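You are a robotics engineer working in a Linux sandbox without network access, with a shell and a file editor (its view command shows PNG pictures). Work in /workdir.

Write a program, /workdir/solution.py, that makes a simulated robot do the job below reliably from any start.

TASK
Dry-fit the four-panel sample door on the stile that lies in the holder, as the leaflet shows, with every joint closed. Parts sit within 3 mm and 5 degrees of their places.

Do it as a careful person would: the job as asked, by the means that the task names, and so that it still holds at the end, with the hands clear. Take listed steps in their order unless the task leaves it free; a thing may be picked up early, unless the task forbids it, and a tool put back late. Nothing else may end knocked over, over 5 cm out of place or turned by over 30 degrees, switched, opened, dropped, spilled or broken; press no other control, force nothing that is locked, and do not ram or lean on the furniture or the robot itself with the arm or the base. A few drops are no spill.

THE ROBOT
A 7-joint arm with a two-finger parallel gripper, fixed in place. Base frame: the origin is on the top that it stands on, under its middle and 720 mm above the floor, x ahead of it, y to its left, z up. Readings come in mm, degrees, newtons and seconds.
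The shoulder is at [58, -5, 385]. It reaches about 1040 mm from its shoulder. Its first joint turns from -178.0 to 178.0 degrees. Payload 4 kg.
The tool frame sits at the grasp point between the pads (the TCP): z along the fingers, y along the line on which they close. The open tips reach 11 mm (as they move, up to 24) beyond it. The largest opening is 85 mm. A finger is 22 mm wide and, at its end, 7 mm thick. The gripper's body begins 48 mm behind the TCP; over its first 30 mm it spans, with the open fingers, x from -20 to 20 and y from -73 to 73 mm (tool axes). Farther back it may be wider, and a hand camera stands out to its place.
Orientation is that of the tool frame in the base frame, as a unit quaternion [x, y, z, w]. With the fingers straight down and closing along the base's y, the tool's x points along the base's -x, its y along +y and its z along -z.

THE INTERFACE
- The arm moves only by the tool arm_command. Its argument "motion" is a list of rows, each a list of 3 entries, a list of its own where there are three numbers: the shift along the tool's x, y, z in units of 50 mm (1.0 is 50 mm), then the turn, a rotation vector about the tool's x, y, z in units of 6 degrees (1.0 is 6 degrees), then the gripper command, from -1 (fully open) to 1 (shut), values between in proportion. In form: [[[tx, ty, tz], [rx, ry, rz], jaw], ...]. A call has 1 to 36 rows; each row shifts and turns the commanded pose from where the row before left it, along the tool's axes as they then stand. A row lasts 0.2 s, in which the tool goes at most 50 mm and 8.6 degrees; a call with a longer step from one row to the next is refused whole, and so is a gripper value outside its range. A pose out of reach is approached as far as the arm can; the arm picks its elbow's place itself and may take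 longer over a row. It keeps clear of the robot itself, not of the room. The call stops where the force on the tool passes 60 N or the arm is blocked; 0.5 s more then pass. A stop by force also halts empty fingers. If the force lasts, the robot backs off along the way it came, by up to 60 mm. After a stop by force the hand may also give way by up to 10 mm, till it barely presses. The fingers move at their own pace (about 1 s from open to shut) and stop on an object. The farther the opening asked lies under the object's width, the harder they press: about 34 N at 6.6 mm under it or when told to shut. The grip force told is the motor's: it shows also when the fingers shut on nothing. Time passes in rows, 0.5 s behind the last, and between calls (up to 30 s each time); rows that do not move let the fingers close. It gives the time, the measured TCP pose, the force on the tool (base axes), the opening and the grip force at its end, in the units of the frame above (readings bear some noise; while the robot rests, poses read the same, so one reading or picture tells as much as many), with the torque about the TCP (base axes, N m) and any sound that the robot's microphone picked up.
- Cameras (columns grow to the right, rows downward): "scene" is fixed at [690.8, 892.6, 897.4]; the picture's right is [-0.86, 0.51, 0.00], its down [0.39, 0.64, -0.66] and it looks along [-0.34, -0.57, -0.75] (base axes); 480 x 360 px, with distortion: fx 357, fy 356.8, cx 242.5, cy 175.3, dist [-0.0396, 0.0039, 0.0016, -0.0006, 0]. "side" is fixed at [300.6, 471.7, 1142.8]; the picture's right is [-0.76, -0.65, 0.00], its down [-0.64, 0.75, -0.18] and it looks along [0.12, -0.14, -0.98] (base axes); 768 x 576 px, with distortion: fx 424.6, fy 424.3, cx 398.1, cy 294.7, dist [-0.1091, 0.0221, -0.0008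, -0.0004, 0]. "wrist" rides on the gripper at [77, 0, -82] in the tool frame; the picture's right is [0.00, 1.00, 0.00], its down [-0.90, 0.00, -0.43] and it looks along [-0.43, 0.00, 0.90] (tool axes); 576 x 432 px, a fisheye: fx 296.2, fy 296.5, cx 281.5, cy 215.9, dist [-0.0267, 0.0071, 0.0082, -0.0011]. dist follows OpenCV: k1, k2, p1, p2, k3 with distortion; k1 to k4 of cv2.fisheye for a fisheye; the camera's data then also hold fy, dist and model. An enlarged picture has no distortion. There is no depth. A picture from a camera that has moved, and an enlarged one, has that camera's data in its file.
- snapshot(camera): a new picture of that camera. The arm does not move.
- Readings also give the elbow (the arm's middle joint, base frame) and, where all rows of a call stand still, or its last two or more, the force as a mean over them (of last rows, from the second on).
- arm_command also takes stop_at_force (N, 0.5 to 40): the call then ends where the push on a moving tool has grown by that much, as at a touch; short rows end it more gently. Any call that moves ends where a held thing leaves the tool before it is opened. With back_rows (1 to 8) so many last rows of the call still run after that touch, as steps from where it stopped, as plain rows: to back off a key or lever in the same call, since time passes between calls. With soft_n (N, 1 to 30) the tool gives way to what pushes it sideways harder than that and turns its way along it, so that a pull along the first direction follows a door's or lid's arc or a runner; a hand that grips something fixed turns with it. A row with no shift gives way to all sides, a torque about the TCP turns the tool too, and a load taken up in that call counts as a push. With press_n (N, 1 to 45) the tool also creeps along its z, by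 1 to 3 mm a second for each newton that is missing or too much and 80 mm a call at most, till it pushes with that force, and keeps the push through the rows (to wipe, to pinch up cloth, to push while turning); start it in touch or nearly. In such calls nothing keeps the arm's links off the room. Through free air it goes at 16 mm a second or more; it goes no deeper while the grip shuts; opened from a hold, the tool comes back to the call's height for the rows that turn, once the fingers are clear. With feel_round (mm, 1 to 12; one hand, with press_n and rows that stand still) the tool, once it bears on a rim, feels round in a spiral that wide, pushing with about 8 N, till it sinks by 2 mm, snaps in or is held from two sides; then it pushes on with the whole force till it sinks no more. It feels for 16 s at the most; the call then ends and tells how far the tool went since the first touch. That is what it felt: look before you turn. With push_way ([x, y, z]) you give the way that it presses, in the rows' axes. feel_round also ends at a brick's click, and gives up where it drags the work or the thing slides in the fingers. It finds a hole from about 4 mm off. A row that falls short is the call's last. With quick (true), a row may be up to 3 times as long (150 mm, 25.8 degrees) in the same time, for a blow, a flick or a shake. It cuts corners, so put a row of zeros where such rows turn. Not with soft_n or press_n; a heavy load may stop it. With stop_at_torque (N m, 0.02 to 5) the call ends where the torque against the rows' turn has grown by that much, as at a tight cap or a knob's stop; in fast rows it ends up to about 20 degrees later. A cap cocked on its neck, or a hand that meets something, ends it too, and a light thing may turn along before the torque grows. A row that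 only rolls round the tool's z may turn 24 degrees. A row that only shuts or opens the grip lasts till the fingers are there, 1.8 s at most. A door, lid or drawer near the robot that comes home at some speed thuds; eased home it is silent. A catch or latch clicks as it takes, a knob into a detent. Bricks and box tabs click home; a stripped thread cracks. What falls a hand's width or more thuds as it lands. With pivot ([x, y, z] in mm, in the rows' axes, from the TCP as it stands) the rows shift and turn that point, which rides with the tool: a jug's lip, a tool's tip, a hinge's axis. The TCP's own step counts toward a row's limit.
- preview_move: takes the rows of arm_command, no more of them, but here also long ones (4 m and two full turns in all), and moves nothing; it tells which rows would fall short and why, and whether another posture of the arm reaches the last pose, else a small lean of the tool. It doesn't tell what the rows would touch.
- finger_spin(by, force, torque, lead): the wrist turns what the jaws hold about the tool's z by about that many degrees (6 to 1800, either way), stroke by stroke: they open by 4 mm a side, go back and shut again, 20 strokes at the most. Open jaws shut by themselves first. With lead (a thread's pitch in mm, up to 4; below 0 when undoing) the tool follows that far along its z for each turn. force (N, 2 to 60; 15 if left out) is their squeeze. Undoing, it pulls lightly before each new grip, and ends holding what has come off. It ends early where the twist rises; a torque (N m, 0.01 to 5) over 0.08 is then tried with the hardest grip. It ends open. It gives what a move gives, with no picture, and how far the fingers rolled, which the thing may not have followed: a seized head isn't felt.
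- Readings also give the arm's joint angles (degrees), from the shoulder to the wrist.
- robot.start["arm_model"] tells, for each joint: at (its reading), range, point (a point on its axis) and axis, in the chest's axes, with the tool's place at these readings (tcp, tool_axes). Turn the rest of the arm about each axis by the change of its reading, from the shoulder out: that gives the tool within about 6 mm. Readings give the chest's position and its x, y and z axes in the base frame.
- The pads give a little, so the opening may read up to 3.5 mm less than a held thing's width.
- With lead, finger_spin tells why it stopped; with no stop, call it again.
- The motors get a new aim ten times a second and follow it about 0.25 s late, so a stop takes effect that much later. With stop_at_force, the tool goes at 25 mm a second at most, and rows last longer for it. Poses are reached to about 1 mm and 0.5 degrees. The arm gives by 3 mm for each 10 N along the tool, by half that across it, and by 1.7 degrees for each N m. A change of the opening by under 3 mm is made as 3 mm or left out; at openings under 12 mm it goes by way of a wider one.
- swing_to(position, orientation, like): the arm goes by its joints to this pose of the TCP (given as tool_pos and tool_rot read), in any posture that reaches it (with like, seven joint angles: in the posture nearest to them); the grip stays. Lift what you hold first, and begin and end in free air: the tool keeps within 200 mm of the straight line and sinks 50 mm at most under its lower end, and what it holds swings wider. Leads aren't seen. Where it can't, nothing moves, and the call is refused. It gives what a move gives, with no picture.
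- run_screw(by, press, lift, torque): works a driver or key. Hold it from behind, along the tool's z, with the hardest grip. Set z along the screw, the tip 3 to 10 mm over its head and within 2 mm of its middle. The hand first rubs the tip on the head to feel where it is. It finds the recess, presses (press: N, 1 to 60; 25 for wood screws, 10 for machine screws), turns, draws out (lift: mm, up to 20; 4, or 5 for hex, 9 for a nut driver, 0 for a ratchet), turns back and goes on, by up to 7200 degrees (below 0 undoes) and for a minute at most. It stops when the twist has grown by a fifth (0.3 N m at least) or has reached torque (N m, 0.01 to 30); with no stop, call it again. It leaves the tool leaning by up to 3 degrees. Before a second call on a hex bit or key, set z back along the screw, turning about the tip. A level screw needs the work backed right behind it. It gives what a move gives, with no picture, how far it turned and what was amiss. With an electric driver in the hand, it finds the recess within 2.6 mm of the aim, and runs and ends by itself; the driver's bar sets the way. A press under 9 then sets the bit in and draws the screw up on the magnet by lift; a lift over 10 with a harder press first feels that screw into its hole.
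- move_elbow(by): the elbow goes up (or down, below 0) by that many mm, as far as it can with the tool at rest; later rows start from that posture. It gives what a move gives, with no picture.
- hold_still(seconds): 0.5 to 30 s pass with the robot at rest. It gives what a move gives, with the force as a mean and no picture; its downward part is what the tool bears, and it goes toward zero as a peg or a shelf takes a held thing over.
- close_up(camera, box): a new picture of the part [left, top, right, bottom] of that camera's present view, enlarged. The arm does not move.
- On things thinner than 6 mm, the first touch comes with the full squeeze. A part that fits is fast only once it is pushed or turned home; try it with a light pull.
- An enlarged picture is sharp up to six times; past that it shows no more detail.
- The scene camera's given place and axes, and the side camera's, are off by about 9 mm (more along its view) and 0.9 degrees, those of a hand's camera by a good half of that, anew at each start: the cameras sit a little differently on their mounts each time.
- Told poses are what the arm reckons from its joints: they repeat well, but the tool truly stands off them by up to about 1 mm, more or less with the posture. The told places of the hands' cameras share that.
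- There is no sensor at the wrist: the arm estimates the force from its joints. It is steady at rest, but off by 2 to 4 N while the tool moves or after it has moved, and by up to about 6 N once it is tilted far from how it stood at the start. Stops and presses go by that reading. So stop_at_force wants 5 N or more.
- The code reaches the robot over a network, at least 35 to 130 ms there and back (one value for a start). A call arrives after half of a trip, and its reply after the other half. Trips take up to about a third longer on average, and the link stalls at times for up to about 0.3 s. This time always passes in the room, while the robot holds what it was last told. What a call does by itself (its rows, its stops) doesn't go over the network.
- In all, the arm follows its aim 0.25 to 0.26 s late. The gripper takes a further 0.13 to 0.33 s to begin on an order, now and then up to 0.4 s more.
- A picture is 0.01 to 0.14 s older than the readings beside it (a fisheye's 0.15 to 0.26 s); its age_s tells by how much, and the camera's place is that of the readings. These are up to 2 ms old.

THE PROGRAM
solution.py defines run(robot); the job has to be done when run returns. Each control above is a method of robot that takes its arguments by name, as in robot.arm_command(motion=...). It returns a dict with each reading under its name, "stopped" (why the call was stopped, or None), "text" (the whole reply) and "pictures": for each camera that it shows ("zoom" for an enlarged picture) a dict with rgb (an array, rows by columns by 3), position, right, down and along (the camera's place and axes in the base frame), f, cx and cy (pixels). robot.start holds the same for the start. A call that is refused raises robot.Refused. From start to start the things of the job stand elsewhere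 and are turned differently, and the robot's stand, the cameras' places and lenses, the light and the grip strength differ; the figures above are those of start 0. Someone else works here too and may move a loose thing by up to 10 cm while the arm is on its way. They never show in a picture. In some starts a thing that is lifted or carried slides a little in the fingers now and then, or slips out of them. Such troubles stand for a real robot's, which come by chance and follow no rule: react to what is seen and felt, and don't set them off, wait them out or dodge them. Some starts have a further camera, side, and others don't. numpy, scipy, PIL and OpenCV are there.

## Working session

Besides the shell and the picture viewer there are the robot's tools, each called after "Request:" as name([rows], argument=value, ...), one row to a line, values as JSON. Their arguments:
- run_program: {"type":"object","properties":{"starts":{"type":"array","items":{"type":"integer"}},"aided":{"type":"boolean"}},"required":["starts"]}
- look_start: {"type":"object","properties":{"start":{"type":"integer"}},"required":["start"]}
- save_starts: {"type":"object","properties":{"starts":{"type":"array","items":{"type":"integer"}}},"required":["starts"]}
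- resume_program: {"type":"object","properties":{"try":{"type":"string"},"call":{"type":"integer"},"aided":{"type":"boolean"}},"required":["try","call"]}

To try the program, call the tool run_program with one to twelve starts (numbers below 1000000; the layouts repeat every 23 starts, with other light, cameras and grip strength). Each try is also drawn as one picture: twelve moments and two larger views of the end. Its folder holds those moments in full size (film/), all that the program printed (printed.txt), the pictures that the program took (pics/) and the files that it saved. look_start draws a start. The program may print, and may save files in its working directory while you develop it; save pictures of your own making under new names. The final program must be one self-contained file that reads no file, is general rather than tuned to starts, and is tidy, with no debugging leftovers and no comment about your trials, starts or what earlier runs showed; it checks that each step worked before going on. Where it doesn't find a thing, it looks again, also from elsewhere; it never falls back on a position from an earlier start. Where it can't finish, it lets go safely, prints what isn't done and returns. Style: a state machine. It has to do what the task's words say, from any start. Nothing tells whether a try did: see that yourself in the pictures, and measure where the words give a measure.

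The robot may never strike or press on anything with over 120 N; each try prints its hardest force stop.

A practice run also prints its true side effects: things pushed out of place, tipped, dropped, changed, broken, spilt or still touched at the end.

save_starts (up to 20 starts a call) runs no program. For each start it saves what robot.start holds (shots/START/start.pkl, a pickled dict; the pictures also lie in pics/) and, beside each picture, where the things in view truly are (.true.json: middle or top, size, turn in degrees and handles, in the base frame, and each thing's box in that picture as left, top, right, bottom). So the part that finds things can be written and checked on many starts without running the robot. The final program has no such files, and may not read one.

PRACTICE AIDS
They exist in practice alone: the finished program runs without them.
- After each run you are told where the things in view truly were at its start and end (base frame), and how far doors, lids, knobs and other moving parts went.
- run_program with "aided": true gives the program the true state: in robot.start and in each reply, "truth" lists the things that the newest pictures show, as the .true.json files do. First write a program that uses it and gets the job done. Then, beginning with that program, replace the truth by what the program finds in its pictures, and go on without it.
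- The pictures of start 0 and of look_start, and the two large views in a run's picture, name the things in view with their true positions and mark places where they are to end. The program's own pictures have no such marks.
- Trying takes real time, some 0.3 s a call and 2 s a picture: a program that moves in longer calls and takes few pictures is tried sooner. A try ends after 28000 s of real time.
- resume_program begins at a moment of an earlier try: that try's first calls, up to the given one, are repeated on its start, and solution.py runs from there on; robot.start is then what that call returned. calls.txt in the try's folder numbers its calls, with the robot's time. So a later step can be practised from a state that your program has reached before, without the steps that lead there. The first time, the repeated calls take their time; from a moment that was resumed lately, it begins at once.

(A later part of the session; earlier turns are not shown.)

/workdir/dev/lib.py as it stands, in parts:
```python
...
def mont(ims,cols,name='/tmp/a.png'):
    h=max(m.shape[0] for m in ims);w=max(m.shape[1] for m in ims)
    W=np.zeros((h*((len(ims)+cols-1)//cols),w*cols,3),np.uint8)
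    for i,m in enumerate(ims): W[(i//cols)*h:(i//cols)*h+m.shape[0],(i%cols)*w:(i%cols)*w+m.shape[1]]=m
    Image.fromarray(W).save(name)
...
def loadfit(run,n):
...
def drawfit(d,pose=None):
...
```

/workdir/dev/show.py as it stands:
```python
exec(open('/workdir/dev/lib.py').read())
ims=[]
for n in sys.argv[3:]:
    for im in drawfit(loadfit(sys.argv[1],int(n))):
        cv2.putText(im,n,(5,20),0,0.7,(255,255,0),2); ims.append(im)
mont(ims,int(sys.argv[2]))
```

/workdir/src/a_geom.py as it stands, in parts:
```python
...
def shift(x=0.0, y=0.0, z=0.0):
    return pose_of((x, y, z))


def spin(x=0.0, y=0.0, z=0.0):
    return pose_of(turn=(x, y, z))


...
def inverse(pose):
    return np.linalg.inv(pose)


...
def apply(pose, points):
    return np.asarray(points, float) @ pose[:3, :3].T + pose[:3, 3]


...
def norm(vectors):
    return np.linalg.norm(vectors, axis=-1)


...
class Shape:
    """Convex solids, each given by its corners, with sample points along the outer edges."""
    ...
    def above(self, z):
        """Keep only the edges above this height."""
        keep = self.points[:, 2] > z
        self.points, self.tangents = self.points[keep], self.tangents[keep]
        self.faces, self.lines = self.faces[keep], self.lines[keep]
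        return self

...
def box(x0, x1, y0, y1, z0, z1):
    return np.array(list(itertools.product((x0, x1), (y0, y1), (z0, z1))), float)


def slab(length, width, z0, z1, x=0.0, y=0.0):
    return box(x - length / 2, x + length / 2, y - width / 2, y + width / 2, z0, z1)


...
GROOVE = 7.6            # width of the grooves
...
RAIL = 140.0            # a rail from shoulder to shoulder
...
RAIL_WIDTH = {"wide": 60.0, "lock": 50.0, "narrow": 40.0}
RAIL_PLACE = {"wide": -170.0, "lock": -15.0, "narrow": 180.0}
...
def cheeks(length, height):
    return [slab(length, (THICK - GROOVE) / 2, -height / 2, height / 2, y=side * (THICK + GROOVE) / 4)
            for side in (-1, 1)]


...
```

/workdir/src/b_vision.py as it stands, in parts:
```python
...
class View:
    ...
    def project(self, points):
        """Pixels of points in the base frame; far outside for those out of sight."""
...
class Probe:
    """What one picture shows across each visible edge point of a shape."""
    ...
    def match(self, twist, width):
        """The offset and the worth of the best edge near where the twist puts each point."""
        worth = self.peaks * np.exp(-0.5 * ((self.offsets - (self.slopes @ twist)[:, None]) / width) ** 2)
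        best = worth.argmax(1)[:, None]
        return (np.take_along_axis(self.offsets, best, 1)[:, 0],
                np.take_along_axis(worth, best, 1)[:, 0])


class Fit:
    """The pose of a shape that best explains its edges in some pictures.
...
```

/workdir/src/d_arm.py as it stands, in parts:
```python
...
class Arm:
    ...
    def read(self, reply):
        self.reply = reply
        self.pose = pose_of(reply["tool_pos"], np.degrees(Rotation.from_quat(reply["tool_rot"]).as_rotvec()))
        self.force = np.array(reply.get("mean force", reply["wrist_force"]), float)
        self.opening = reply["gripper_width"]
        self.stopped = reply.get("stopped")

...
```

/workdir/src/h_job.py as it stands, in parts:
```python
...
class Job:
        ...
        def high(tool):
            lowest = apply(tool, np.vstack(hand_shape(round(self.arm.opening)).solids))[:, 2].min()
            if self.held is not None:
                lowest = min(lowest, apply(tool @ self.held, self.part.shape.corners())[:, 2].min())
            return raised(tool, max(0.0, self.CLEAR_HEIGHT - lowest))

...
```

View /workdir/runs/016_start1/film.png

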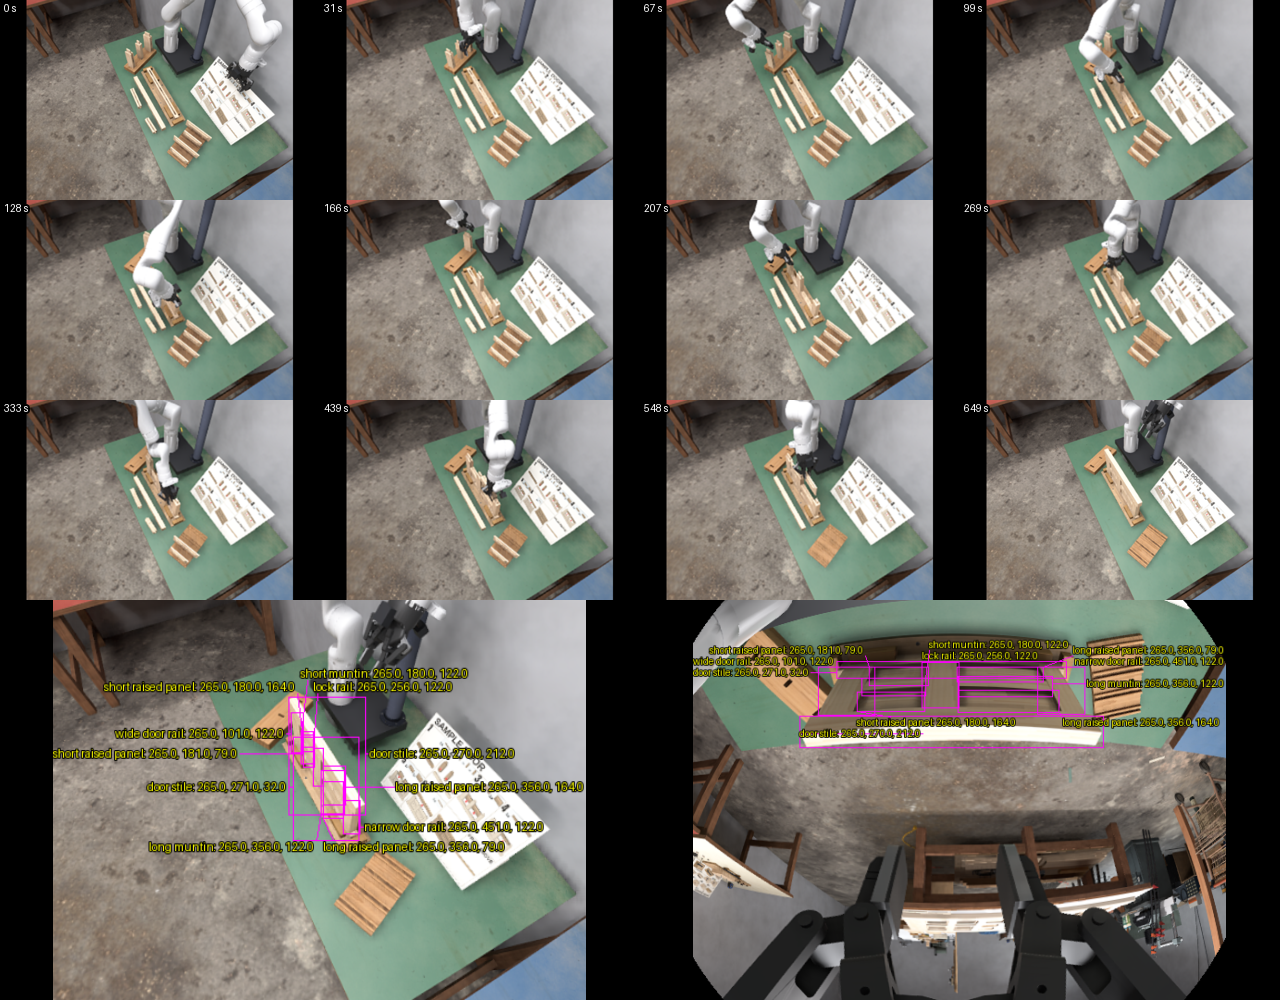

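```bash
cd /workdir; grep -v "steer" runs/016_start1/printed.txt | sed 's/ sup .* seen / /' | cut -c1-150 | grep -v "^== \(CHOOSE\|RELEASE\|LOWER\|ENTER\|CARRY\|GRASP\)"
```

```text
== FIND_DOOR  0.0
== CALIBRATE  12.6
   fit [ 1.11 -4.57  2.87  0.04 -0.19  0.43] [ 15. 126. 106.  93.  62.  76.] score 1.0 #1
   fit [-3.77 -1.59  2.87  0.01  0.08  0.4 ] [ 14. 151.  42. 147.  12.  85.] score 1.0 #2
   fit [-6.15 -7.2   3.88 -0.11  0.32  0.31] [ 11. 140. 120. 102.  68.  76.] score 0.99 #3
   fit [-5.72 -2.12  2.6   0.21  0.31  0.3 ] [ 14. 157.  27. 140.  23.  92.] score 1.0 #4
   fit [ 0.77 -1.7   5.02  0.58 -0.33  0.15] [ 16. 142. 156.  69.  93.  87.] score 1.0 #5
   fit [ 2.23 -5.49  4.61  0.   -0.5   0.27] [ 12. 154.  61. 129.  44.  79.] score 1.0 #6
mount [ 1.04 -2.8   2.6   0.13  0.37  0.4 ] door [264.86 270.09  32.05   0.01   0.01  90.02] 0.7738163746425986
== SURVEY  39.6
place [(0.83, array([0.88, 0.73])), (0.51, array([0.47, 0.61])), (0.72, array([0.79, 0.47]))]
slots [[0.69, 0.51, 0.9], [0.91, 0.62, 0.69], [0.77, 0.91, 0.59]]
place [(0.78, array([0.86, 0.76])), (0.78, array([0.86, 0.76])), (0.78, array([0.86, 0.76]))]
slots [[0.85, 0.53, 0.83, 0.59], [0.42, 0.87, 0.46, 0.87], [0.85, 0.53, 0.83, 0.59], [0.42, 0.87, 0.46, 0.87]]
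place [(1.0, array([0.97, 1.  ]))]
place [(0.96, array([0.94, 0.97])), (0.65, array([0.62, 0.63])), (0.41, array([0.39, 0.42]))]
place [(0.92, array([0.87, 0.94])), (0.62, array([0.66, 0.6 ])), (0.41, array([0.44, 0.39]))]
[('wide rail (step 2)', [181.1, -119.0, 101.8, 0.3, 0.2, 118.5]), ('lock rail (step 2)', [358.0, -24.1, 102.4, 0.0, 0.0, 118.2]), ('narrow rail (step 
== APPROACH lock rail (step 2) 51.5
plan [   0.    0.   58. -112.  112.   28.] (np.float64(74.0), 0) 0
   fit [-0.43  0.74  0.69 -0.13 -0.05  0.13] [119.  78.  54.  63.  48.  41.] score 0.9 #7
   fit [ 0.03  0.45  0.94 -0.09 -0.05 -0.08] [114.  80.  53.  59.  45.  44.] score 0.94 #8
opening 49.9 force [ 0.28 -0.73  0.48] off [ 0.49  0.38 -0.77 -0.06  0.15  0.03]
   fit [-1.27  0.83  0.22 -0.01 -0.38  0.07] [69. 49. 28. 47. 24. 29.] score 0.97 #9
   in hand [-0.82  1.78 -0.22  0.14 -0.44  0.08]
== ALIGN lock rail (step 2) 82.3
   fit [-0.02 -0.07  0.02  0.   -0.01 -0.08] [70. 62. 29. 44. 24. 31.] score 0.96 #10
   in hand [-0.84  1.72 -0.2   0.14 -0.45 -0.01]
   fit [-0.09  0.    0.25  0.02  0.01 -0.07] [  1. 130. 151.  85.  43.  42.] score 1.0 #11
   square 0 [-0.09  0.8  -0.01  0.23 -0.07  0.17]
seated at [-0.04  0.28  0.11 -0.01  0.04 -0.06] [ 0.05 -2.55 10.38] None
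== INSPECT lock rail (step 2) 102.7
   fit [ 0.54  0.25 -0.51  0.2  -0.11 -0.1 ] [149.  57.  58.  49.  54.  83.] score 0.92 #12
== APPROACH narrow rail (step 2) 106.0
plan [   0.    0.   58. -112.  112.   28.] (np.float64(64.0), 0) 0
   fit [-1.67  1.53  1.83 -0.42  0.32 -0.14] [117.  57.  39.  45.  47.  60.] score 0.95 #13
   fit [ 0.39 -0.21  0.48  0.    0.01  0.1 ] [113.  58.  38.  42.  45.  65.] score 0.96 #14
opening 40.0 force [-0.65 -0.21  1.23] off [ 0.19  0.49 -0.19 -0.03 -0.12  0.13]
   fit [-1.22  0.76  0.08  0.11 -0.69 -0.02] [70. 36. 20. 35. 23. 63.] score 0.97 #15
   in hand [-0.64  0.89 -0.01 -0.01 -0.78  0.08]
== ALIGN narrow rail (step 2) 127.8
   fit [-0.11 -0.15  0.01  0.01  0.1  -0.04] [71. 45. 21. 32. 24. 64.] score 0.92 #16
   in hand [-0.76  0.74 -0.   -0.   -0.69  0.04]
   fit [-0.01 -0.49  0.13  0.01  0.01 -0.07] [17. 77. 88. 52. 50. 45.] score 1.0 #17
   square 0 [ 1.    0.86 -0.77  0.26 -0.28  0.02]
BLOCKED at [ 0.77 -0.67 23.96 -0.26  0.14  0.07] [-0.87 -3.46  8.63] 0.77
== ALIGN narrow rail (step 2) 137.0
   fit [-0.2  -0.    0.08 -0.08  0.22  0.07] [71. 45. 21. 32. 24. 64.] score 0.94 #18
   in hand [-0.96  0.74  0.07 -0.08 -0.46  0.12]
   fit [ 0.17 -0.2   0.07  0.01  0.01 -0.06] [17. 77. 89. 52. 51. 45.] score 1.0 #19
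   square 0 [-0.38  1.03 -0.19  0.2   0.11 -0.13]
seated at [ 0.22 -0.61  0.29 -0.45  0.14  0.08] [ 0.27 -2.38  7.37] None
== INSPECT narrow rail (step 2) 156.2
   fit [ 0.73  0.27 -0.24  0.12 -0.13 -0.1 ] [149.  40.  41.  34.  52. 119.] score 0.93 #20
== APPROACH wide rail (step 2) 159.5
plan [   0.    0.   58. -112.  112.   28.] (np.float64(84.0), 0) 0
   fit [-1.35  0.35  2.1  -0.42  0.08 -0.33] [116.  92.  63.  74.  46.  31.] score 0.96 #21
   fit [-0.58 -0.23 -0.19 -0.05  0.02  0.01] [113.  94.  63.  70.  44.  31.] score 0.95 #22
opening 60.0 force [ 0.81 -0.39  1.48] off [0.07 0.32 0.07 0.03 0.25 0.3 ]
   fit [-1.26  0.72  0.18  0.06 -0.22  0.07] [68. 64. 27. 57. 24. 17.] score 0.99 #23
   in hand [-0.83  0.99  0.27  0.31 -0.33  0.34]
== ALIGN wide rail (step 2) 181.2
   fit [ 0.04 -0.04  0.    0.02 -0.03 -0.01] [69. 81. 28. 57. 24. 20.] score 0.98 #24
   in hand [-0.79  0.95  0.27  0.32 -0.37  0.33]
   fit [ 0.34 -0.68  0.    0.01  0.01 -0.06] [ 17.  98. 111.  67.  55.  50.] score 1.0 #25
   square 1 [0.07 0.71 0.09 0.04 0.01 0.13]
seated at [ 0.05 -0.32  0.41 -0.04  0.21 -0.07] [-1.42 -3.78 10.32] None
== INSPECT wide rail (step 2) 211.9
   fit [ 1.56 -0.04 -0.    0.33 -0.09  0.02] [149.  63.  65.  58.  54.  53.] score 0.92 #26
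== APPROACH short panel (step 3) 215.2
plan [ 11.   0.  27. 179.  -0.  16.] (np.float64(32.0), 0) 24
   fit [-0.52 -0.29 -0.38  0.56 -0.03  0.1 ] [  6. 218.   5. 152.   3.  67.] score 0.9 #27
   fit [-0.02 -0.02 -0.98  0.09 -0.   -0.  ] [  5. 208.   4. 145.   2.  68.] score 0.91 #28
opening 16.0 force [ 0.94 -0.8   3.02] off [-0.49  0.19 -0.37 -0.11 -0.48  0.18]
   fit [-0.52 -1.33  0.29  0.89  0.08  0.03] [  4. 141.  13. 103.   2.  51.] score 0.92 #29
   in hand [ 0.25 -1.14 -0.08  0.96 -0.4   0.23]
== ALIGN short panel (step 3) 245.0
   fit [ 0.06  0.01 -0.06 -0.07 -0.17 -0.11] [  4. 140.  13. 103.   2.  51.] score 0.88 #30
   in hand [ 0.31 -1.12 -0.14  0.89 -0.57  0.12]
   fit [ 1.46 -0.72 -0.65 -0.12  0.    0.02] [ 21. 102.  26.  91.  17.  84.] score 0.93 #31
   square 0 [-0.26  0.03 -0.2  -0.22  0.21 -0.01]
   fit [ 0.1   0.02 -0.01 -0.09 -0.12 -0.05] [  3. 140.  12. 102.   2.  51.] score 0.89 #32
   in hand [ 0.42 -1.1  -0.15  0.8  -0.69  0.07]
seated at [ 0.07 -0.14 24.14  0.05 -0.1  -0.11] [-2.16  0.31  0.98] None
== INSPECT short panel (step 3) 278.4
   fit [ 1.2  -0.58  0.48 -0.03  0.25 -0.01] [ 19. 131. 136.  95.  48.  47.] score 0.83 #33
== APPROACH long panel (step 3) 284.5
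plan [ 33.   0.  24. 174.  -0.  47.] (np.float64(32.0), 0) 0
   fit [-1.79  0.25 -0.5   0.85 -0.01  0.04] [  6. 347.   5. 238.   4. 109.] score 0.92 #34
   fit [-0.35 -0.52 -0.24 -0.01 -0.01 -0.01] [  4. 256.  22. 171.   3.  68.] score 0.85 #35
opening 16.0 force [ 1.68 -1.72  1.87] off [-0.55  0.15  0.28 -0.27 -0.28 -0.  ]
   fit [ 0.15 -1.67  0.14  0.13  0.16  0.23] [  4. 143.  10. 109.   4.  54.] score 0.92 #36
   in hand [ 0.6  -1.5   0.49  0.36 -0.12  0.36]
== ALIGN long panel (step 3) 308.0
   fit [-0.15  0.1   0.32  0.12  0.4  -0.03] [  4. 134.   8. 107.   4.  52.] score 0.87 #37
   in hand [ 0.45 -1.4   0.82  0.48  0.27  0.33]
   fit [ 1.09 -0.86 -0.95  0.   -0.   -0.01] [14. 36. 17. 28. 11. 34.] score 0.95 #38
   square 0 [-0.24  0.36 -0.69  0.27 -0.08  0.05]
   fit [ 0.06  0.01 -0.29 -0.11 -0.06 -0.08] [  4. 145.   9. 111.   4.  54.] score 0.84 #39
   in hand [ 0.51 -1.39  0.53  0.37  0.22  0.25]
seated at [ 0.32 -0.78  1.52 -0.45  0.05  0.11] [ 0.45 -3.92 13.92] stopped in row 6: the force on the tool changed by as much as was asked; the comma
== INSPECT long panel (step 3) 337.2
   fit [ 1.69 -0.48  0.79 -0.01  0.    0.03] [ 19. 198. 204. 142.  69.  73.] score 0.87 #40
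== APPROACH short muntin (step 4) 343.7
plan [ 11.   0.  17. 179.  -0.  16.] (np.float64(42.0), 0) 0
   fit [-1.33  0.15 -1.1   0.15  0.09 -0.47] [ 27. 143.  23. 127.  15.  49.] score 0.99 #41
   fit [ 0.15 -0.85  0.03  0.01  0.18  0.03] [ 28. 144.  19. 122.  17.  53.] score 0.99 #42
opening 25.9 force [-0.18 -0.39  1.57] off [-0.26  0.56  0.32 -0.12 -0.18 -0.23]
   fit [-0.65 -1.89 -0.51  0.04  0.04 -0.04] [ 21. 107.  11.  82.  12.  47.] score 0.9 #43
   in hand [-0.4  -1.24 -0.19  0.2  -0.15 -0.25]
== ALIGN short muntin (step 4) 369.9
   fit [ 0.22  0.04  1.14 -0.46 -0.   -0.02] [20. 94.  6. 71.  9. 43.] score 0.95 #44
   in hand [-0.18 -1.21  0.95 -0.26 -0.14 -0.27]
   fit [ 1.36 -0.09 -0.82 -0.09  0.    0.03] [ 20. 101.  26.  89.  17.  82.] score 0.89 #45
   square 0 [ 0.32  0.06  0.23 -0.11  0.04 -0.06]
   fit [-0.23  0.01 -1.64  0.06 -0.62  0.03] [ 12. 101.   7.  77.  10.  46.] score 0.95 #46
   in hand [-0.41 -1.2  -0.7  -0.21 -0.76 -0.23]
seated at [ 0.35  0.67 -0.55  0.42 -0.09  0.02] [-0.84 -0.17 11.55] None
== INSPECT short muntin (step 4) 399.1
   fit [ 0.48  0.07 -0.16  0.68  0.06 -0.04] [ 50. 175. 185.  49.  64.  63.] score 1.0 #47
== APPROACH long muntin (step 4) 405.2
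plan [ 45.   0.  18. 180.   0.   0.] (np.float64(42.0), 0) 0
   fit [-1.63  0.31  2.49  0.01  0.19 -0.26] [ 22. 177.  25. 161.  14.  61.] score 0.99 #48
   fit [-0.02  0.22 -0.53 -0.03  0.12 -0.  ] [ 23. 182.  21. 149.  20.  73.] score 1.0 #49
opening 25.9 force [ 0.81 -1.61  4.16] off [-0.43  0.53 -0.32 -0.23  0.16 -0.02]
   fit [-0.94 -1.69 -0.19 -0.07 -0.13 -0.19] [ 19. 111.  17.  78.   9.  54.] score 0.98 #50
   in hand [-0.56 -1.07 -0.39  0.15  0.03 -0.21]
== ALIGN long muntin (step 4) 425.8
   fit [-0.08  0.08 -0.12  0.43 -0.01  0.03] [ 19. 120.  17.  85.   9.  58.] score 0.92 #51
   in hand [-0.65 -0.99 -0.5   0.58  0.02 -0.18]
   fit [ 0.75 -0.86 -0.54  0.08  0.01 -0.02] [16. 63. 15. 55. 15. 58.] score 0.86 #52
   square 0 [-0.08  0.61  0.88  0.41 -0.16  0.03]
   fit [-0.   -0.05  0.2   0.05  0.15  0.06] [ 5. 91.  8. 74.  5. 35.] score 0.96 #53
   in hand [-0.65 -1.04 -0.31  0.63  0.17 -0.12]
seated at [ 0.02 -0.75 -0.09 -0.36  0.41  0.04] [ 0.14 -2.21  9.03] None
== INSPECT long muntin (step 4) 454.8
   fit [ 1.19  1.39 -1.55  0.86 -0.01 -0.04] [ 25. 261. 276.  74.  95.  90.] score 1.0 #54
== APPROACH short panel (step 5) 461.1
plan [-12.   0.  24. 174.  -0.  47.] (np.float64(32.0), 0) 0
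   fit [-1.64 -0.48 -0.33 -0.06  0.   -0.25] [  7. 243.   6. 169.   5.  75.] score 0.9 #55
   fit [ 0.34 -0.38 -0.12  0.01  0.    0.06] [  6. 228.   4. 162.   3.  70.] score 0.92 #56
opening 16.0 force [ 1.49 -2.2   2.22] off [ 0.14 -0.32 -0.36 -0.05 -0.12 -0.18]
   fit [-0.25 -0.9  -0.23  0.28 -0.07  0.02] [  4. 179.   7. 135.   4.  57.] score 0.85 #57
   in hand [-0.14 -1.19 -0.6   0.42 -0.19 -0.11]
== ALIGN short panel (step 5) 487.5
   fit [ 0.17  0.06 -0.22 -0.03 -0.64  0.11] [  4. 168.   7. 133.   4.  54.] score 0.88 #58
   in hand [ 0.03 -1.13 -0.82  0.39 -0.82 -0.  ]
   fit [ 1.07 -0.31 -0.94 -0.02  0.   -0.  ] [11. 41. 12. 31.  8. 36.] score 0.99 #59
   square 0 [ 0.15 -0.45  0.07 -0.31 -0.02  0.05]
   fit [-0.15 -0.05  0.22 -0.13  0.18  0.07] [  4. 178.   7. 134.   4.  55.] score 0.85 #60
   in hand [-0.12 -1.18 -0.6   0.26 -0.65  0.07]
seated at [ 0.92  0.3   1.12  0.19 -0.39 -0.05] [-1.54 -0.6  13.92] stopped in row 8: the force on the tool changed by as much as was asked; the comma
== INSPECT short panel (step 5) 518.6
   fit [ 0.12 -1.23  0.69  0.06  0.21 -0.04] [ 33. 143. 149. 108.  46.  52.] score 0.83 #61
== APPROACH long panel (step 5) 524.7
plan [-20.  -0.  26.   0. 168.   0.] (np.float64(32.0), 0) 0
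   fit [-1.5   0.7  -1.16  0.66 -0.01 -0.09] [  3. 200.   5. 133.   8.  99.] score 0.96 #62
   fit [ 0.91  0.03 -0.58  0.03  0.22 -0.  ] [  5. 218.   5. 137.   3.  91.] score 0.88 #63
opening 16.0 force [ 1.22 -1.63  2.79] off [ 0.11 -0.08  0.06  0.19  0.12 -0.21]
   fit [ 0.07  0.87  0.08 -1.19 -0.06 -0.04] [  4. 140.   5.  88.   2.  73.] score 0.8 #64
   in hand [ 0.23  1.    0.21 -0.97 -0.18 -0.21]
== ALIGN long panel (step 5) 547.6
   fit [ 0.14 -0.03 -0.13  0.06 -0.04 -0.02] [  4. 141.   5.  89.   2.  74.] score 0.8 #65
   in hand [ 0.37  0.97  0.08 -0.91 -0.22 -0.23]
   fit [ 1.55 -0.07 -0.28 -0.03  0.    0.03] [19. 77. 20. 68. 16. 27.] score 0.92 #66
   square 0 [-0.78  0.56 -0.51  0.17 -0.09  0.18]
   fit [-0.16  0.01  0.18  0.1   0.05 -0.01] [  3. 136.   5.  87.   2.  70.] score 0.8 #67
   in hand [ 0.21  0.98  0.26 -0.81 -0.17 -0.24]
seated at [ 0.56 -0.43  0.85 -0.08  0.06 -0.05] [ 0.97 -4.51 12.94] None
== INSPECT long panel (step 5) 578.0
   fit [ 1.66 -0.77  0.18 -0.07  0.08  0.02] [ 27. 211. 217. 155.  75.  78.] score 0.83 #68
== APPROACH top stile (step 6) 583.3
plan [  0.   0.  16. 180.   0.   0.] (np.float64(42.0), 0) 0
   fit [-0.88  0.46  1.08  0.    0.05 -0.19] [ 13. 242.  15. 241.  14. 117.] score 1.0 #69
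   fit [ 0.   -1.17 -0.63  0.03  0.05  0.  ] [  0. 133. 128. 133.  61.  64.] score 1.0 #70
opening 25.9 force [-0.79 -1.77  2.71] off [ 0.37  0.21 -0.12  0.1  -0.28 -0.13]
   fit [ 0.01 -1.54 -0.28  0.01 -0.05  0.07] [ 0. 23. 23. 23. 12. 12.] score 0.89 #71
   in hand [-0.28 -1.36 -0.39 -0.08 -0.33 -0.06]
== ALIGN top stile (step 6) 604.3
   fit [ 0.06  0.02  0.05 -0.   -0.2   0.03] [ 0. 20. 20. 20. 12. 12.] score 1.0 #72
   in hand [-0.22 -1.34 -0.34 -0.08 -0.53 -0.03]
   fit [ 0.92 -0.39 -0.63  0.26 -0.06  0.01] [ 93. 159. 100. 138.  53.  89.] score 0.72 #73
   square 2 [ 0.14  0.16  0.17 -0.13 -0.02 -0.1 ]
   fit [ 0.02  0.01  0.03 -0.   -0.06  0.01] [ 0. 23. 23. 23. 12. 12.] score 0.9 #74
   in hand [-0.2  -1.32 -0.32 -0.08 -0.6  -0.02]
seated at [ 0.17 -0.72  0.56 -0.03 -0.21  0.03] [-0.7  -2.68  9.86] None
== INSPECT top stile (step 6) 640.3
   fit [ 0.31 -0.43 -0.4  -0.14  0.07 -0.04] [ 55. 313. 386. 125. 152. 134.] score 0.99 #75
== CLEAR top stile (step 6) 646.1
```

```bash
cd /workdir; python3 dev/show.py 016 3 13 14 21 22 71 73; cat > dev/t11.py <<'EOF'
exec(open('/workdir/dev/lib.py').read())
def evidence(views,shape,pose,others):
    out=[]
    for turned in (pose,pose@spin(z=180)):
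        t=0;n=0
        for v in views:
            p=Probe(v,shape,turned,others,4); P=shape.points[p.index]
            m=(np.abs(P[:,1])<GROOVE/2+0.1)&(np.abs(P[:,0])>shape.high[0]-8.1)
            off,w=p.match(np.zeros(6),1.0)
            t+=(w[m]-0.2).sum(); n+=m.sum()
        out.append((round(t,1),n))
    return out
for n in (13,14,15,16,21,22,23,24):
    d=loadfit(sys.argv[1],n); print(n,evidence(d['views'],d['shape'],d['pose'],d['others']))
EOF
python3 dev/t11.py 016
```

```text
13 [(np.float64(4.9), np.int64(15)), (np.float64(-1.8), np.int64(15))]
14 [(np.float64(4.0), np.int64(15)), (np.float64(-1.5), np.int64(15))]
15 [(np.float64(2.0), np.int64(9)), (np.float64(-0.2), np.int64(11))]
16 [(np.float64(3.7), np.int64(9)), (np.float64(0.8), np.int64(11))]
21 [(np.float64(5.9), np.int64(15)), (np.float64(-0.9), np.int64(16))]
22 [(np.float64(5.8), np.int64(16)), (np.float64(-1.8), np.int64(16))]
23 [(np.float64(5.1), np.int64(10)), (np.float64(1.2), np.int64(8))]
24 [(np.float64(3.6), np.int64(10)), (np.float64(-0.6), np.int64(8))]
```

View /tmp/a.png

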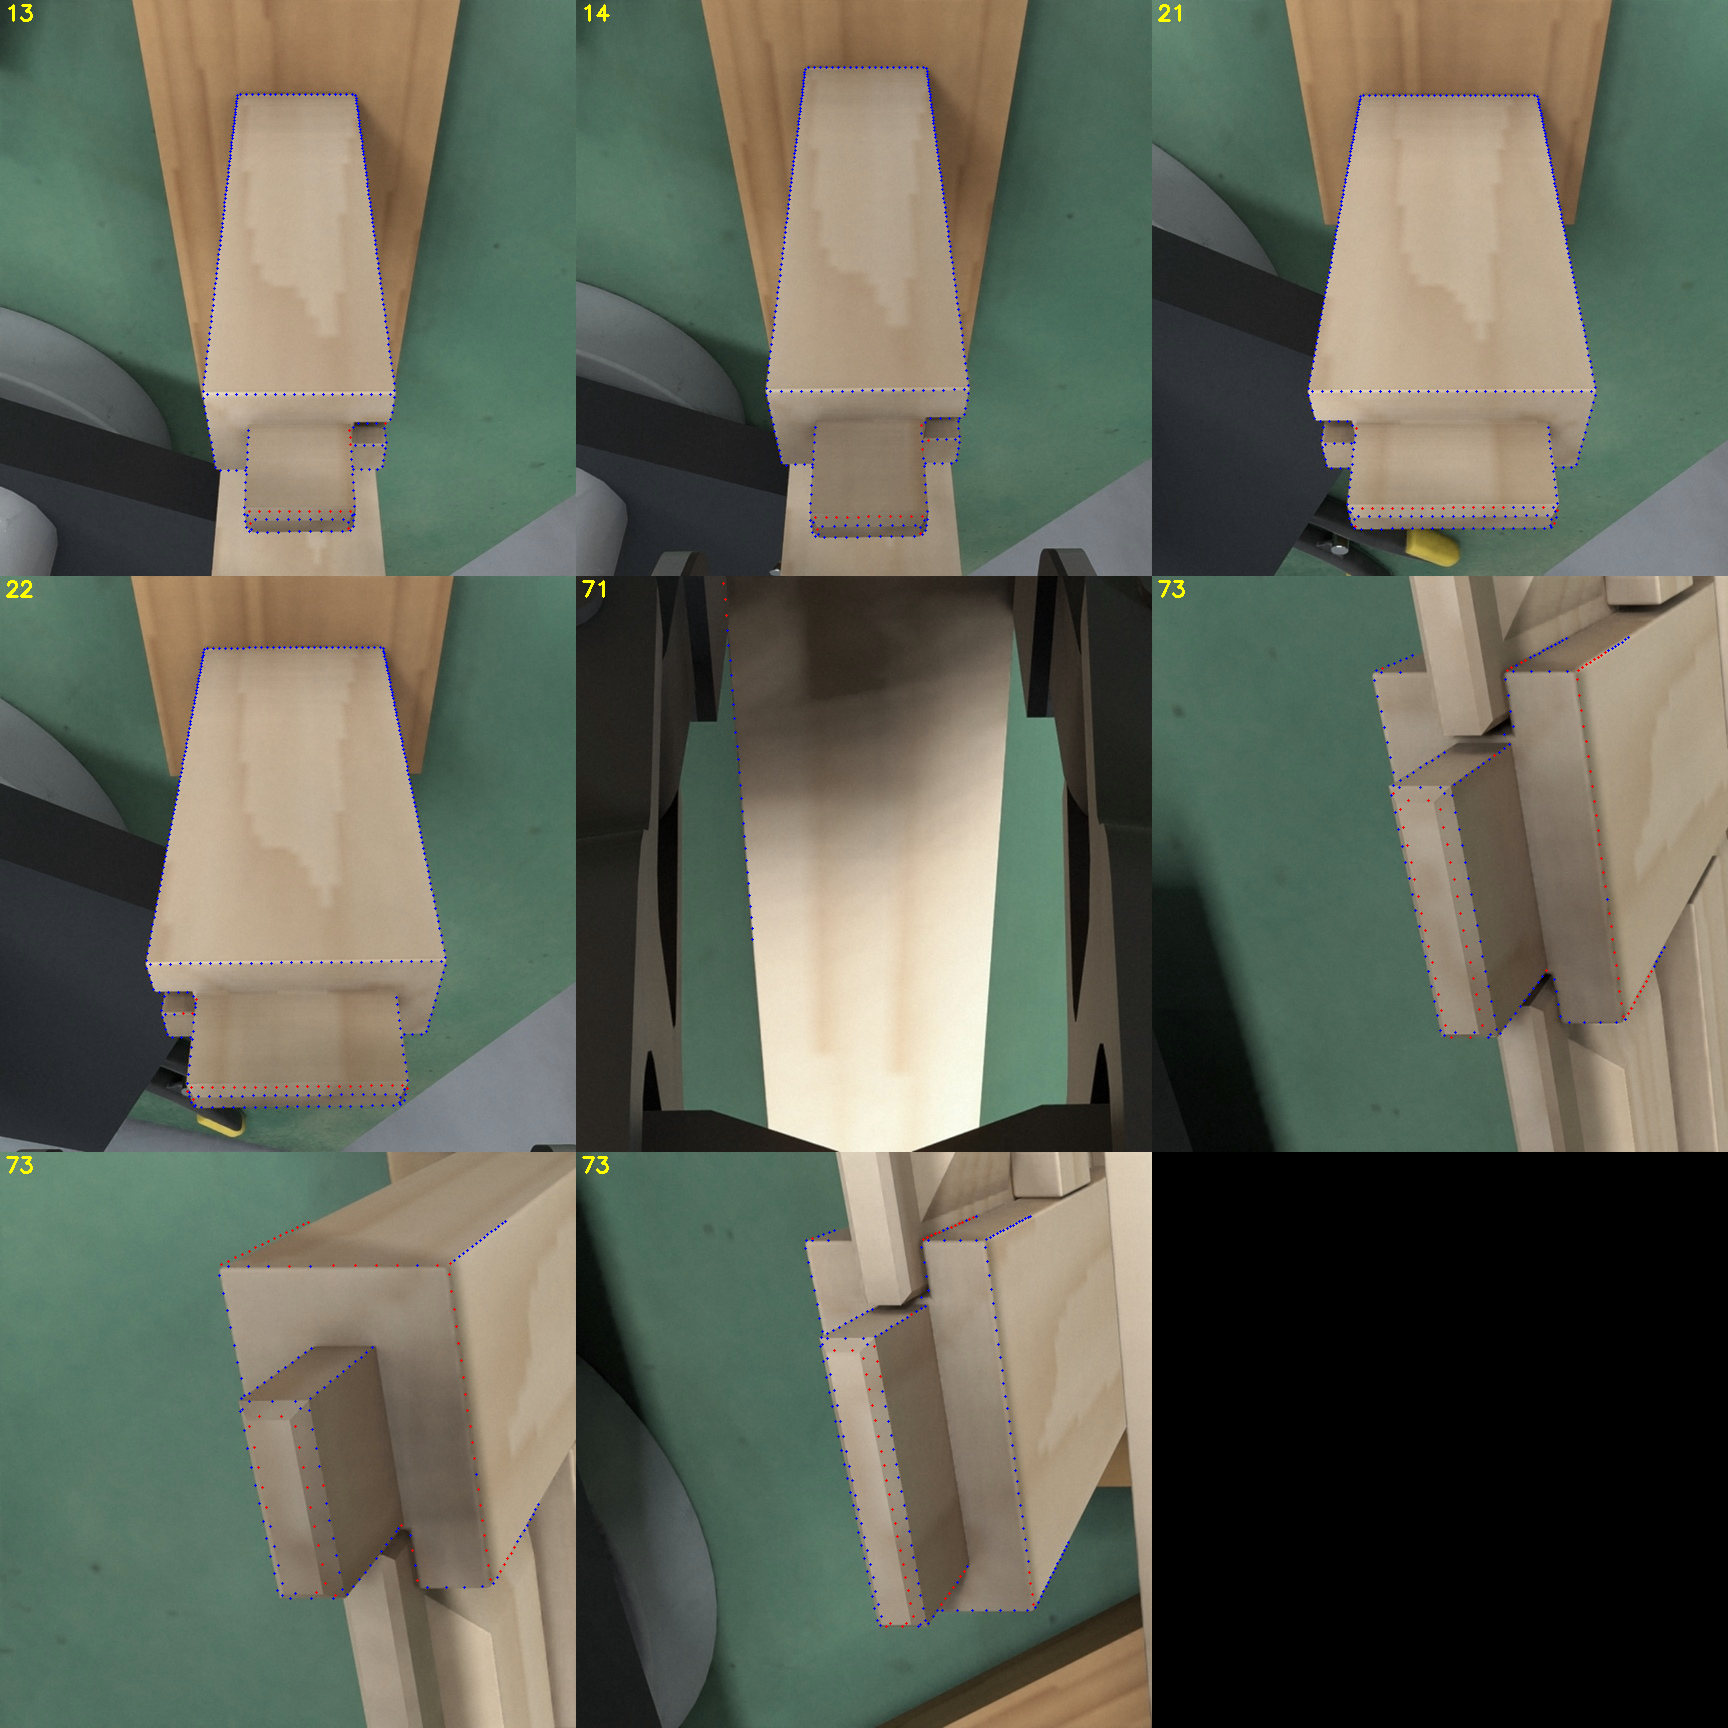

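```bash
cd /workdir; cat > dev/t12.py <<'EOF'
exec(open('/workdir/dev/lib.py').read())
ims=[]
for n,k in ((73,0),(73,1),(73,2),(31,0),(59,0),(66,0)):
    d=loadfit('016',n); v=d['views'][k]
    cam=apply(inverse(d['pose']),v.pose[:3,3])
    x=min(RAIL_PLACE.values(),key=lambda x:norm(v.project(apply(d['pose'],[[x,0,184]]))[0]-v.size/2))
    print(n,k,cam-(x,0,184))
    c=v.project(apply(d['pose'],[[x,0,184]]))[0]
    im=drawfit(d)[k]
    M=np.array([[2,0,288-2*c[0]],[0,2,350-2*c[1]]])
    ims.append(cv2.warpAffine(im,M,(576,700),flags=cv2.INTER_CUBIC))
mont(ims,3)
EOF
python3 dev/t12.py
```

```text
73 0 [ 51.69 -59.45 136.05]
73 1 [ 51.59 -59.33 135.73]
73 2 [ 51.59 -59.29 136.73]
31 0 [  4.36  -1.43 175.65]
59 0 [ 62.63   0.08 188.91]
66 0 [-13.2   -2.42 144.4 ]
```

View /tmp/a.png

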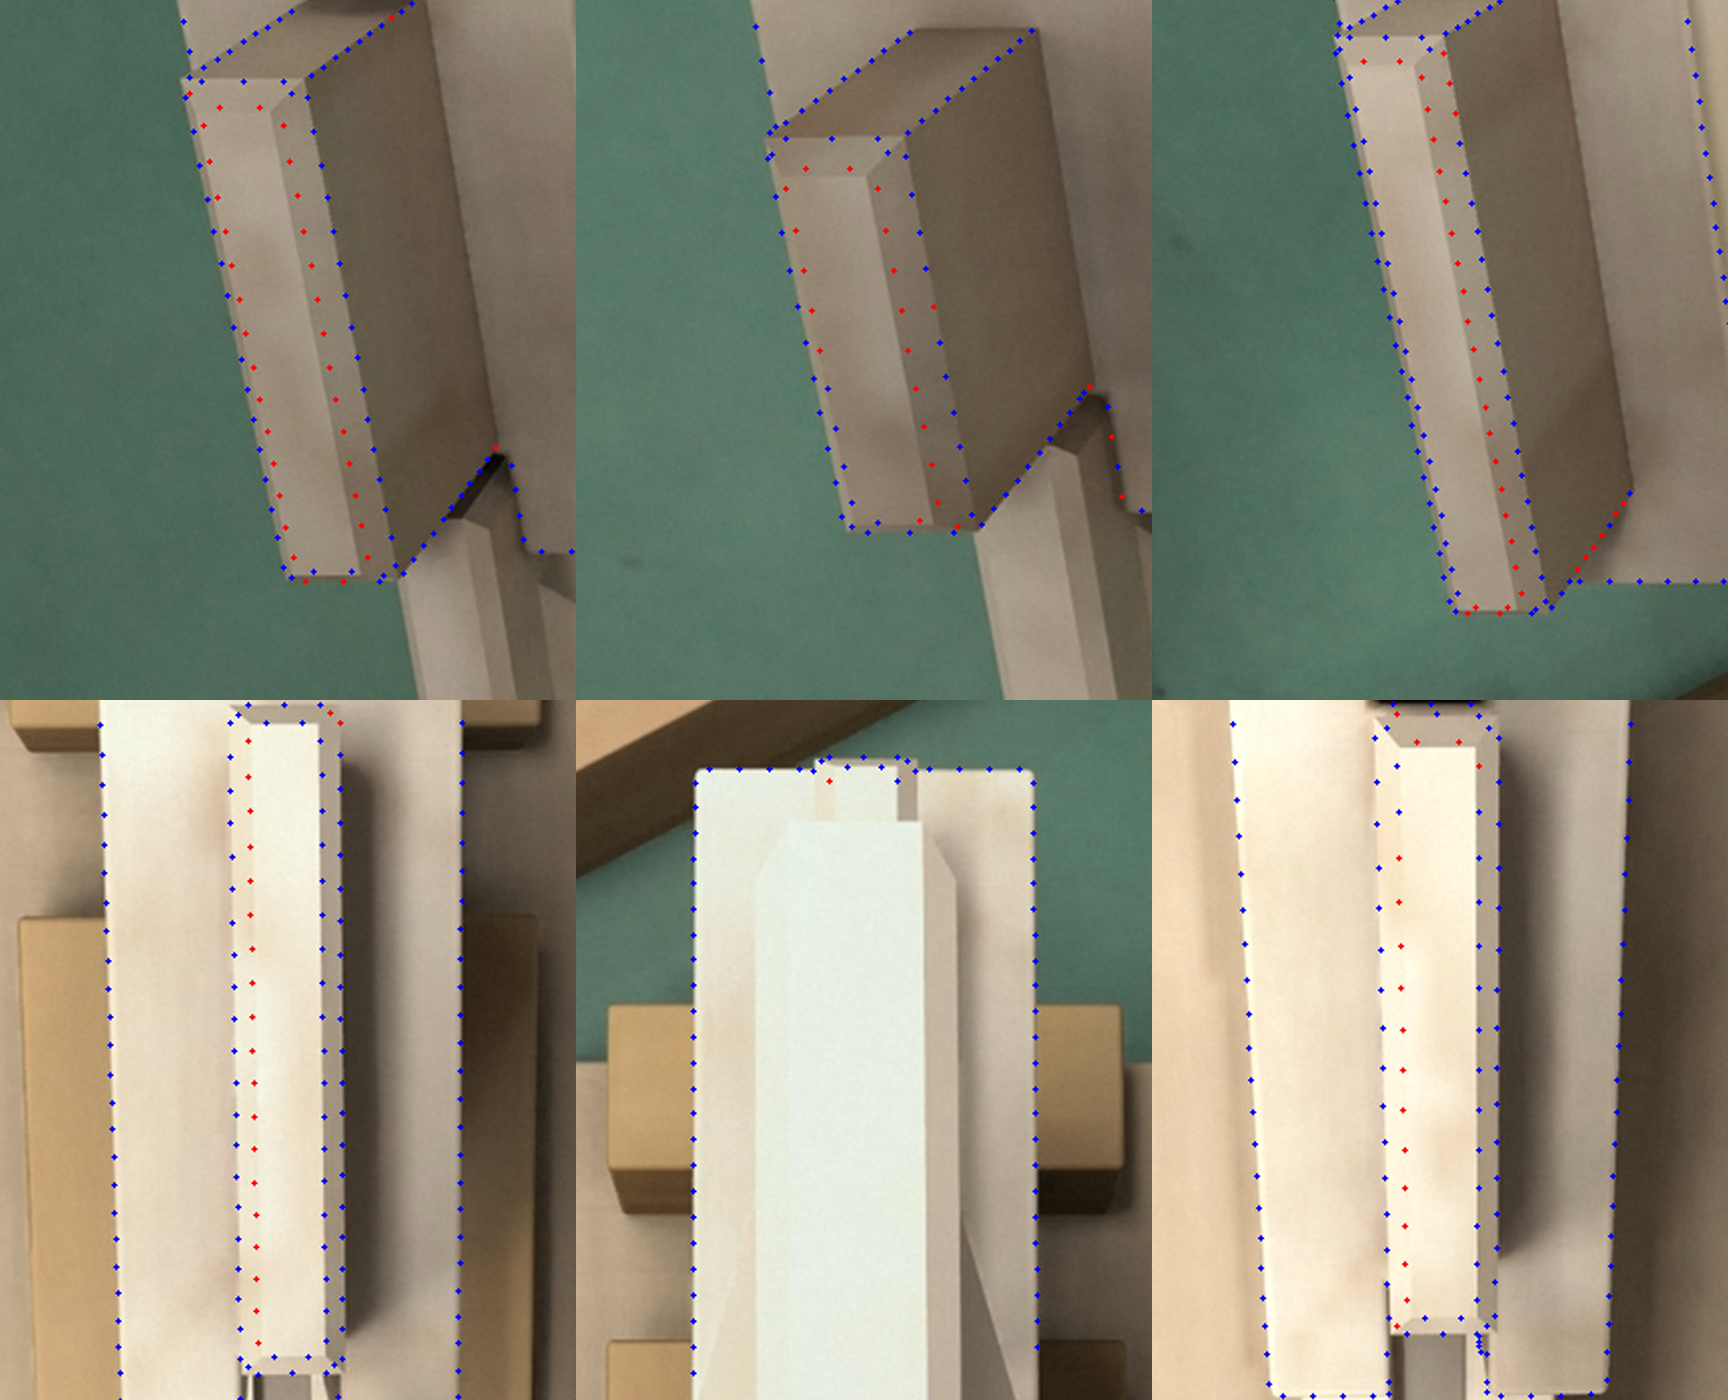

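```bash
cd /workdir; cat > dev/t13.py <<'EOF'
exec(open('/workdir/dev/lib.py').read())
def mk(name,L,cw,ch):
    half=RAIL_WIDTH[name]/2
    left=-half if name=='wide' else 8-half; right=half if name=='narrow' else half-8
    H=70+L; l=2*half-18
    t=np.vstack([slab(l,7,ch-H,H-ch),slab(l-2*cw,7-2*cw,-H,H)])
    return Shape(cheeks(2*half,RAIL)+[box(left,right,-GROOVE/2,GROOVE/2,-70,70),t])
cases=[]
d=loadfit('016',73)
for k,name in enumerate(('lock','narrow','wide')):
    cases.append((name,[d['views'][k]],d['pose']@shift(RAIL_PLACE[name],0,90),d['others'],True))
for n,name in ((9,'lock'),(14,'narrow'),(22,'wide'),(16,'narrow'),(24,'wide')):
    d=loadfit('016',n); cases.append((name,d['views'],d['pose'],d['others'],False))
for L in (23.5,24,24.5,25):
  for ch in (1.2,1.8,2.4,3.0):
    out=[]
    for name,views,pose,others,top in cases:
        sh=mk(name,L,1.3,ch)
        if top: sh.above(40)
        f=Fit(views,sh,pose,(.4,.4,.6,.2,.2,.2),others,(0,0,70))
        p=Probe(views[0],sh,f.pose,others,4); o,w=p.match(np.zeros(6),0.8); m=sh.points[p.index][:,2]>85
        out.append(w[m].mean())
    print(L,ch,np.round(out,2),round(np.mean(out),3))
EOF
python3 dev/t13.py
```

```text
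23.5 1.2 [0.36 0.32 0.38 0.8  0.28 0.18 0.77 0.73] 0.478
23.5 1.8 [0.43 0.39 0.5  0.77 0.34 0.21 0.69 0.69] 0.503
23.5 2.4 [0.51 0.41 0.55 0.78 0.11 0.26 0.69 0.65] 0.495
23.5 3.0 [0.47 0.4  0.4  0.8  0.12 0.11 0.69 0.72] 0.463
24 1.2 [0.37 0.34 0.39 0.79 0.4  0.34 0.68 0.76] 0.51
24 1.8 [0.45 0.36 0.52 0.8  0.47 0.39 0.68 0.72] 0.55
24 2.4 [0.48 0.35 0.56 0.78 0.41 0.41 0.69 0.68] 0.545
24 3.0 [0.29 0.22 0.36 0.78 0.35 0.34 0.69 0.71] 0.466
24.5 1.2 [0.37 0.31 0.36 0.77 0.41 0.37 0.69 0.77] 0.504
24.5 1.8 [0.48 0.4  0.54 0.8  0.5  0.41 0.68 0.75] 0.569
24.5 2.4 [0.52 0.43 0.6  0.8  0.44 0.44 0.7  0.72] 0.581
24.5 3.0 [0.32 0.29 0.39 0.76 0.38 0.36 0.69 0.71] 0.487
25 1.2 [0.31 0.25 0.29 0.78 0.29 0.12 0.69 0.78] 0.438
25 1.8 [0.48 0.38 0.53 0.77 0.38 0.3  0.69 0.76] 0.536
25 2.4 [0.52 0.45 0.61 0.8  0.32 0.36 0.68 0.74] 0.561
25 3.0 [0.49 0.42 0.49 0.8  0.24 0.2  0.64 0.72] 0.501
```

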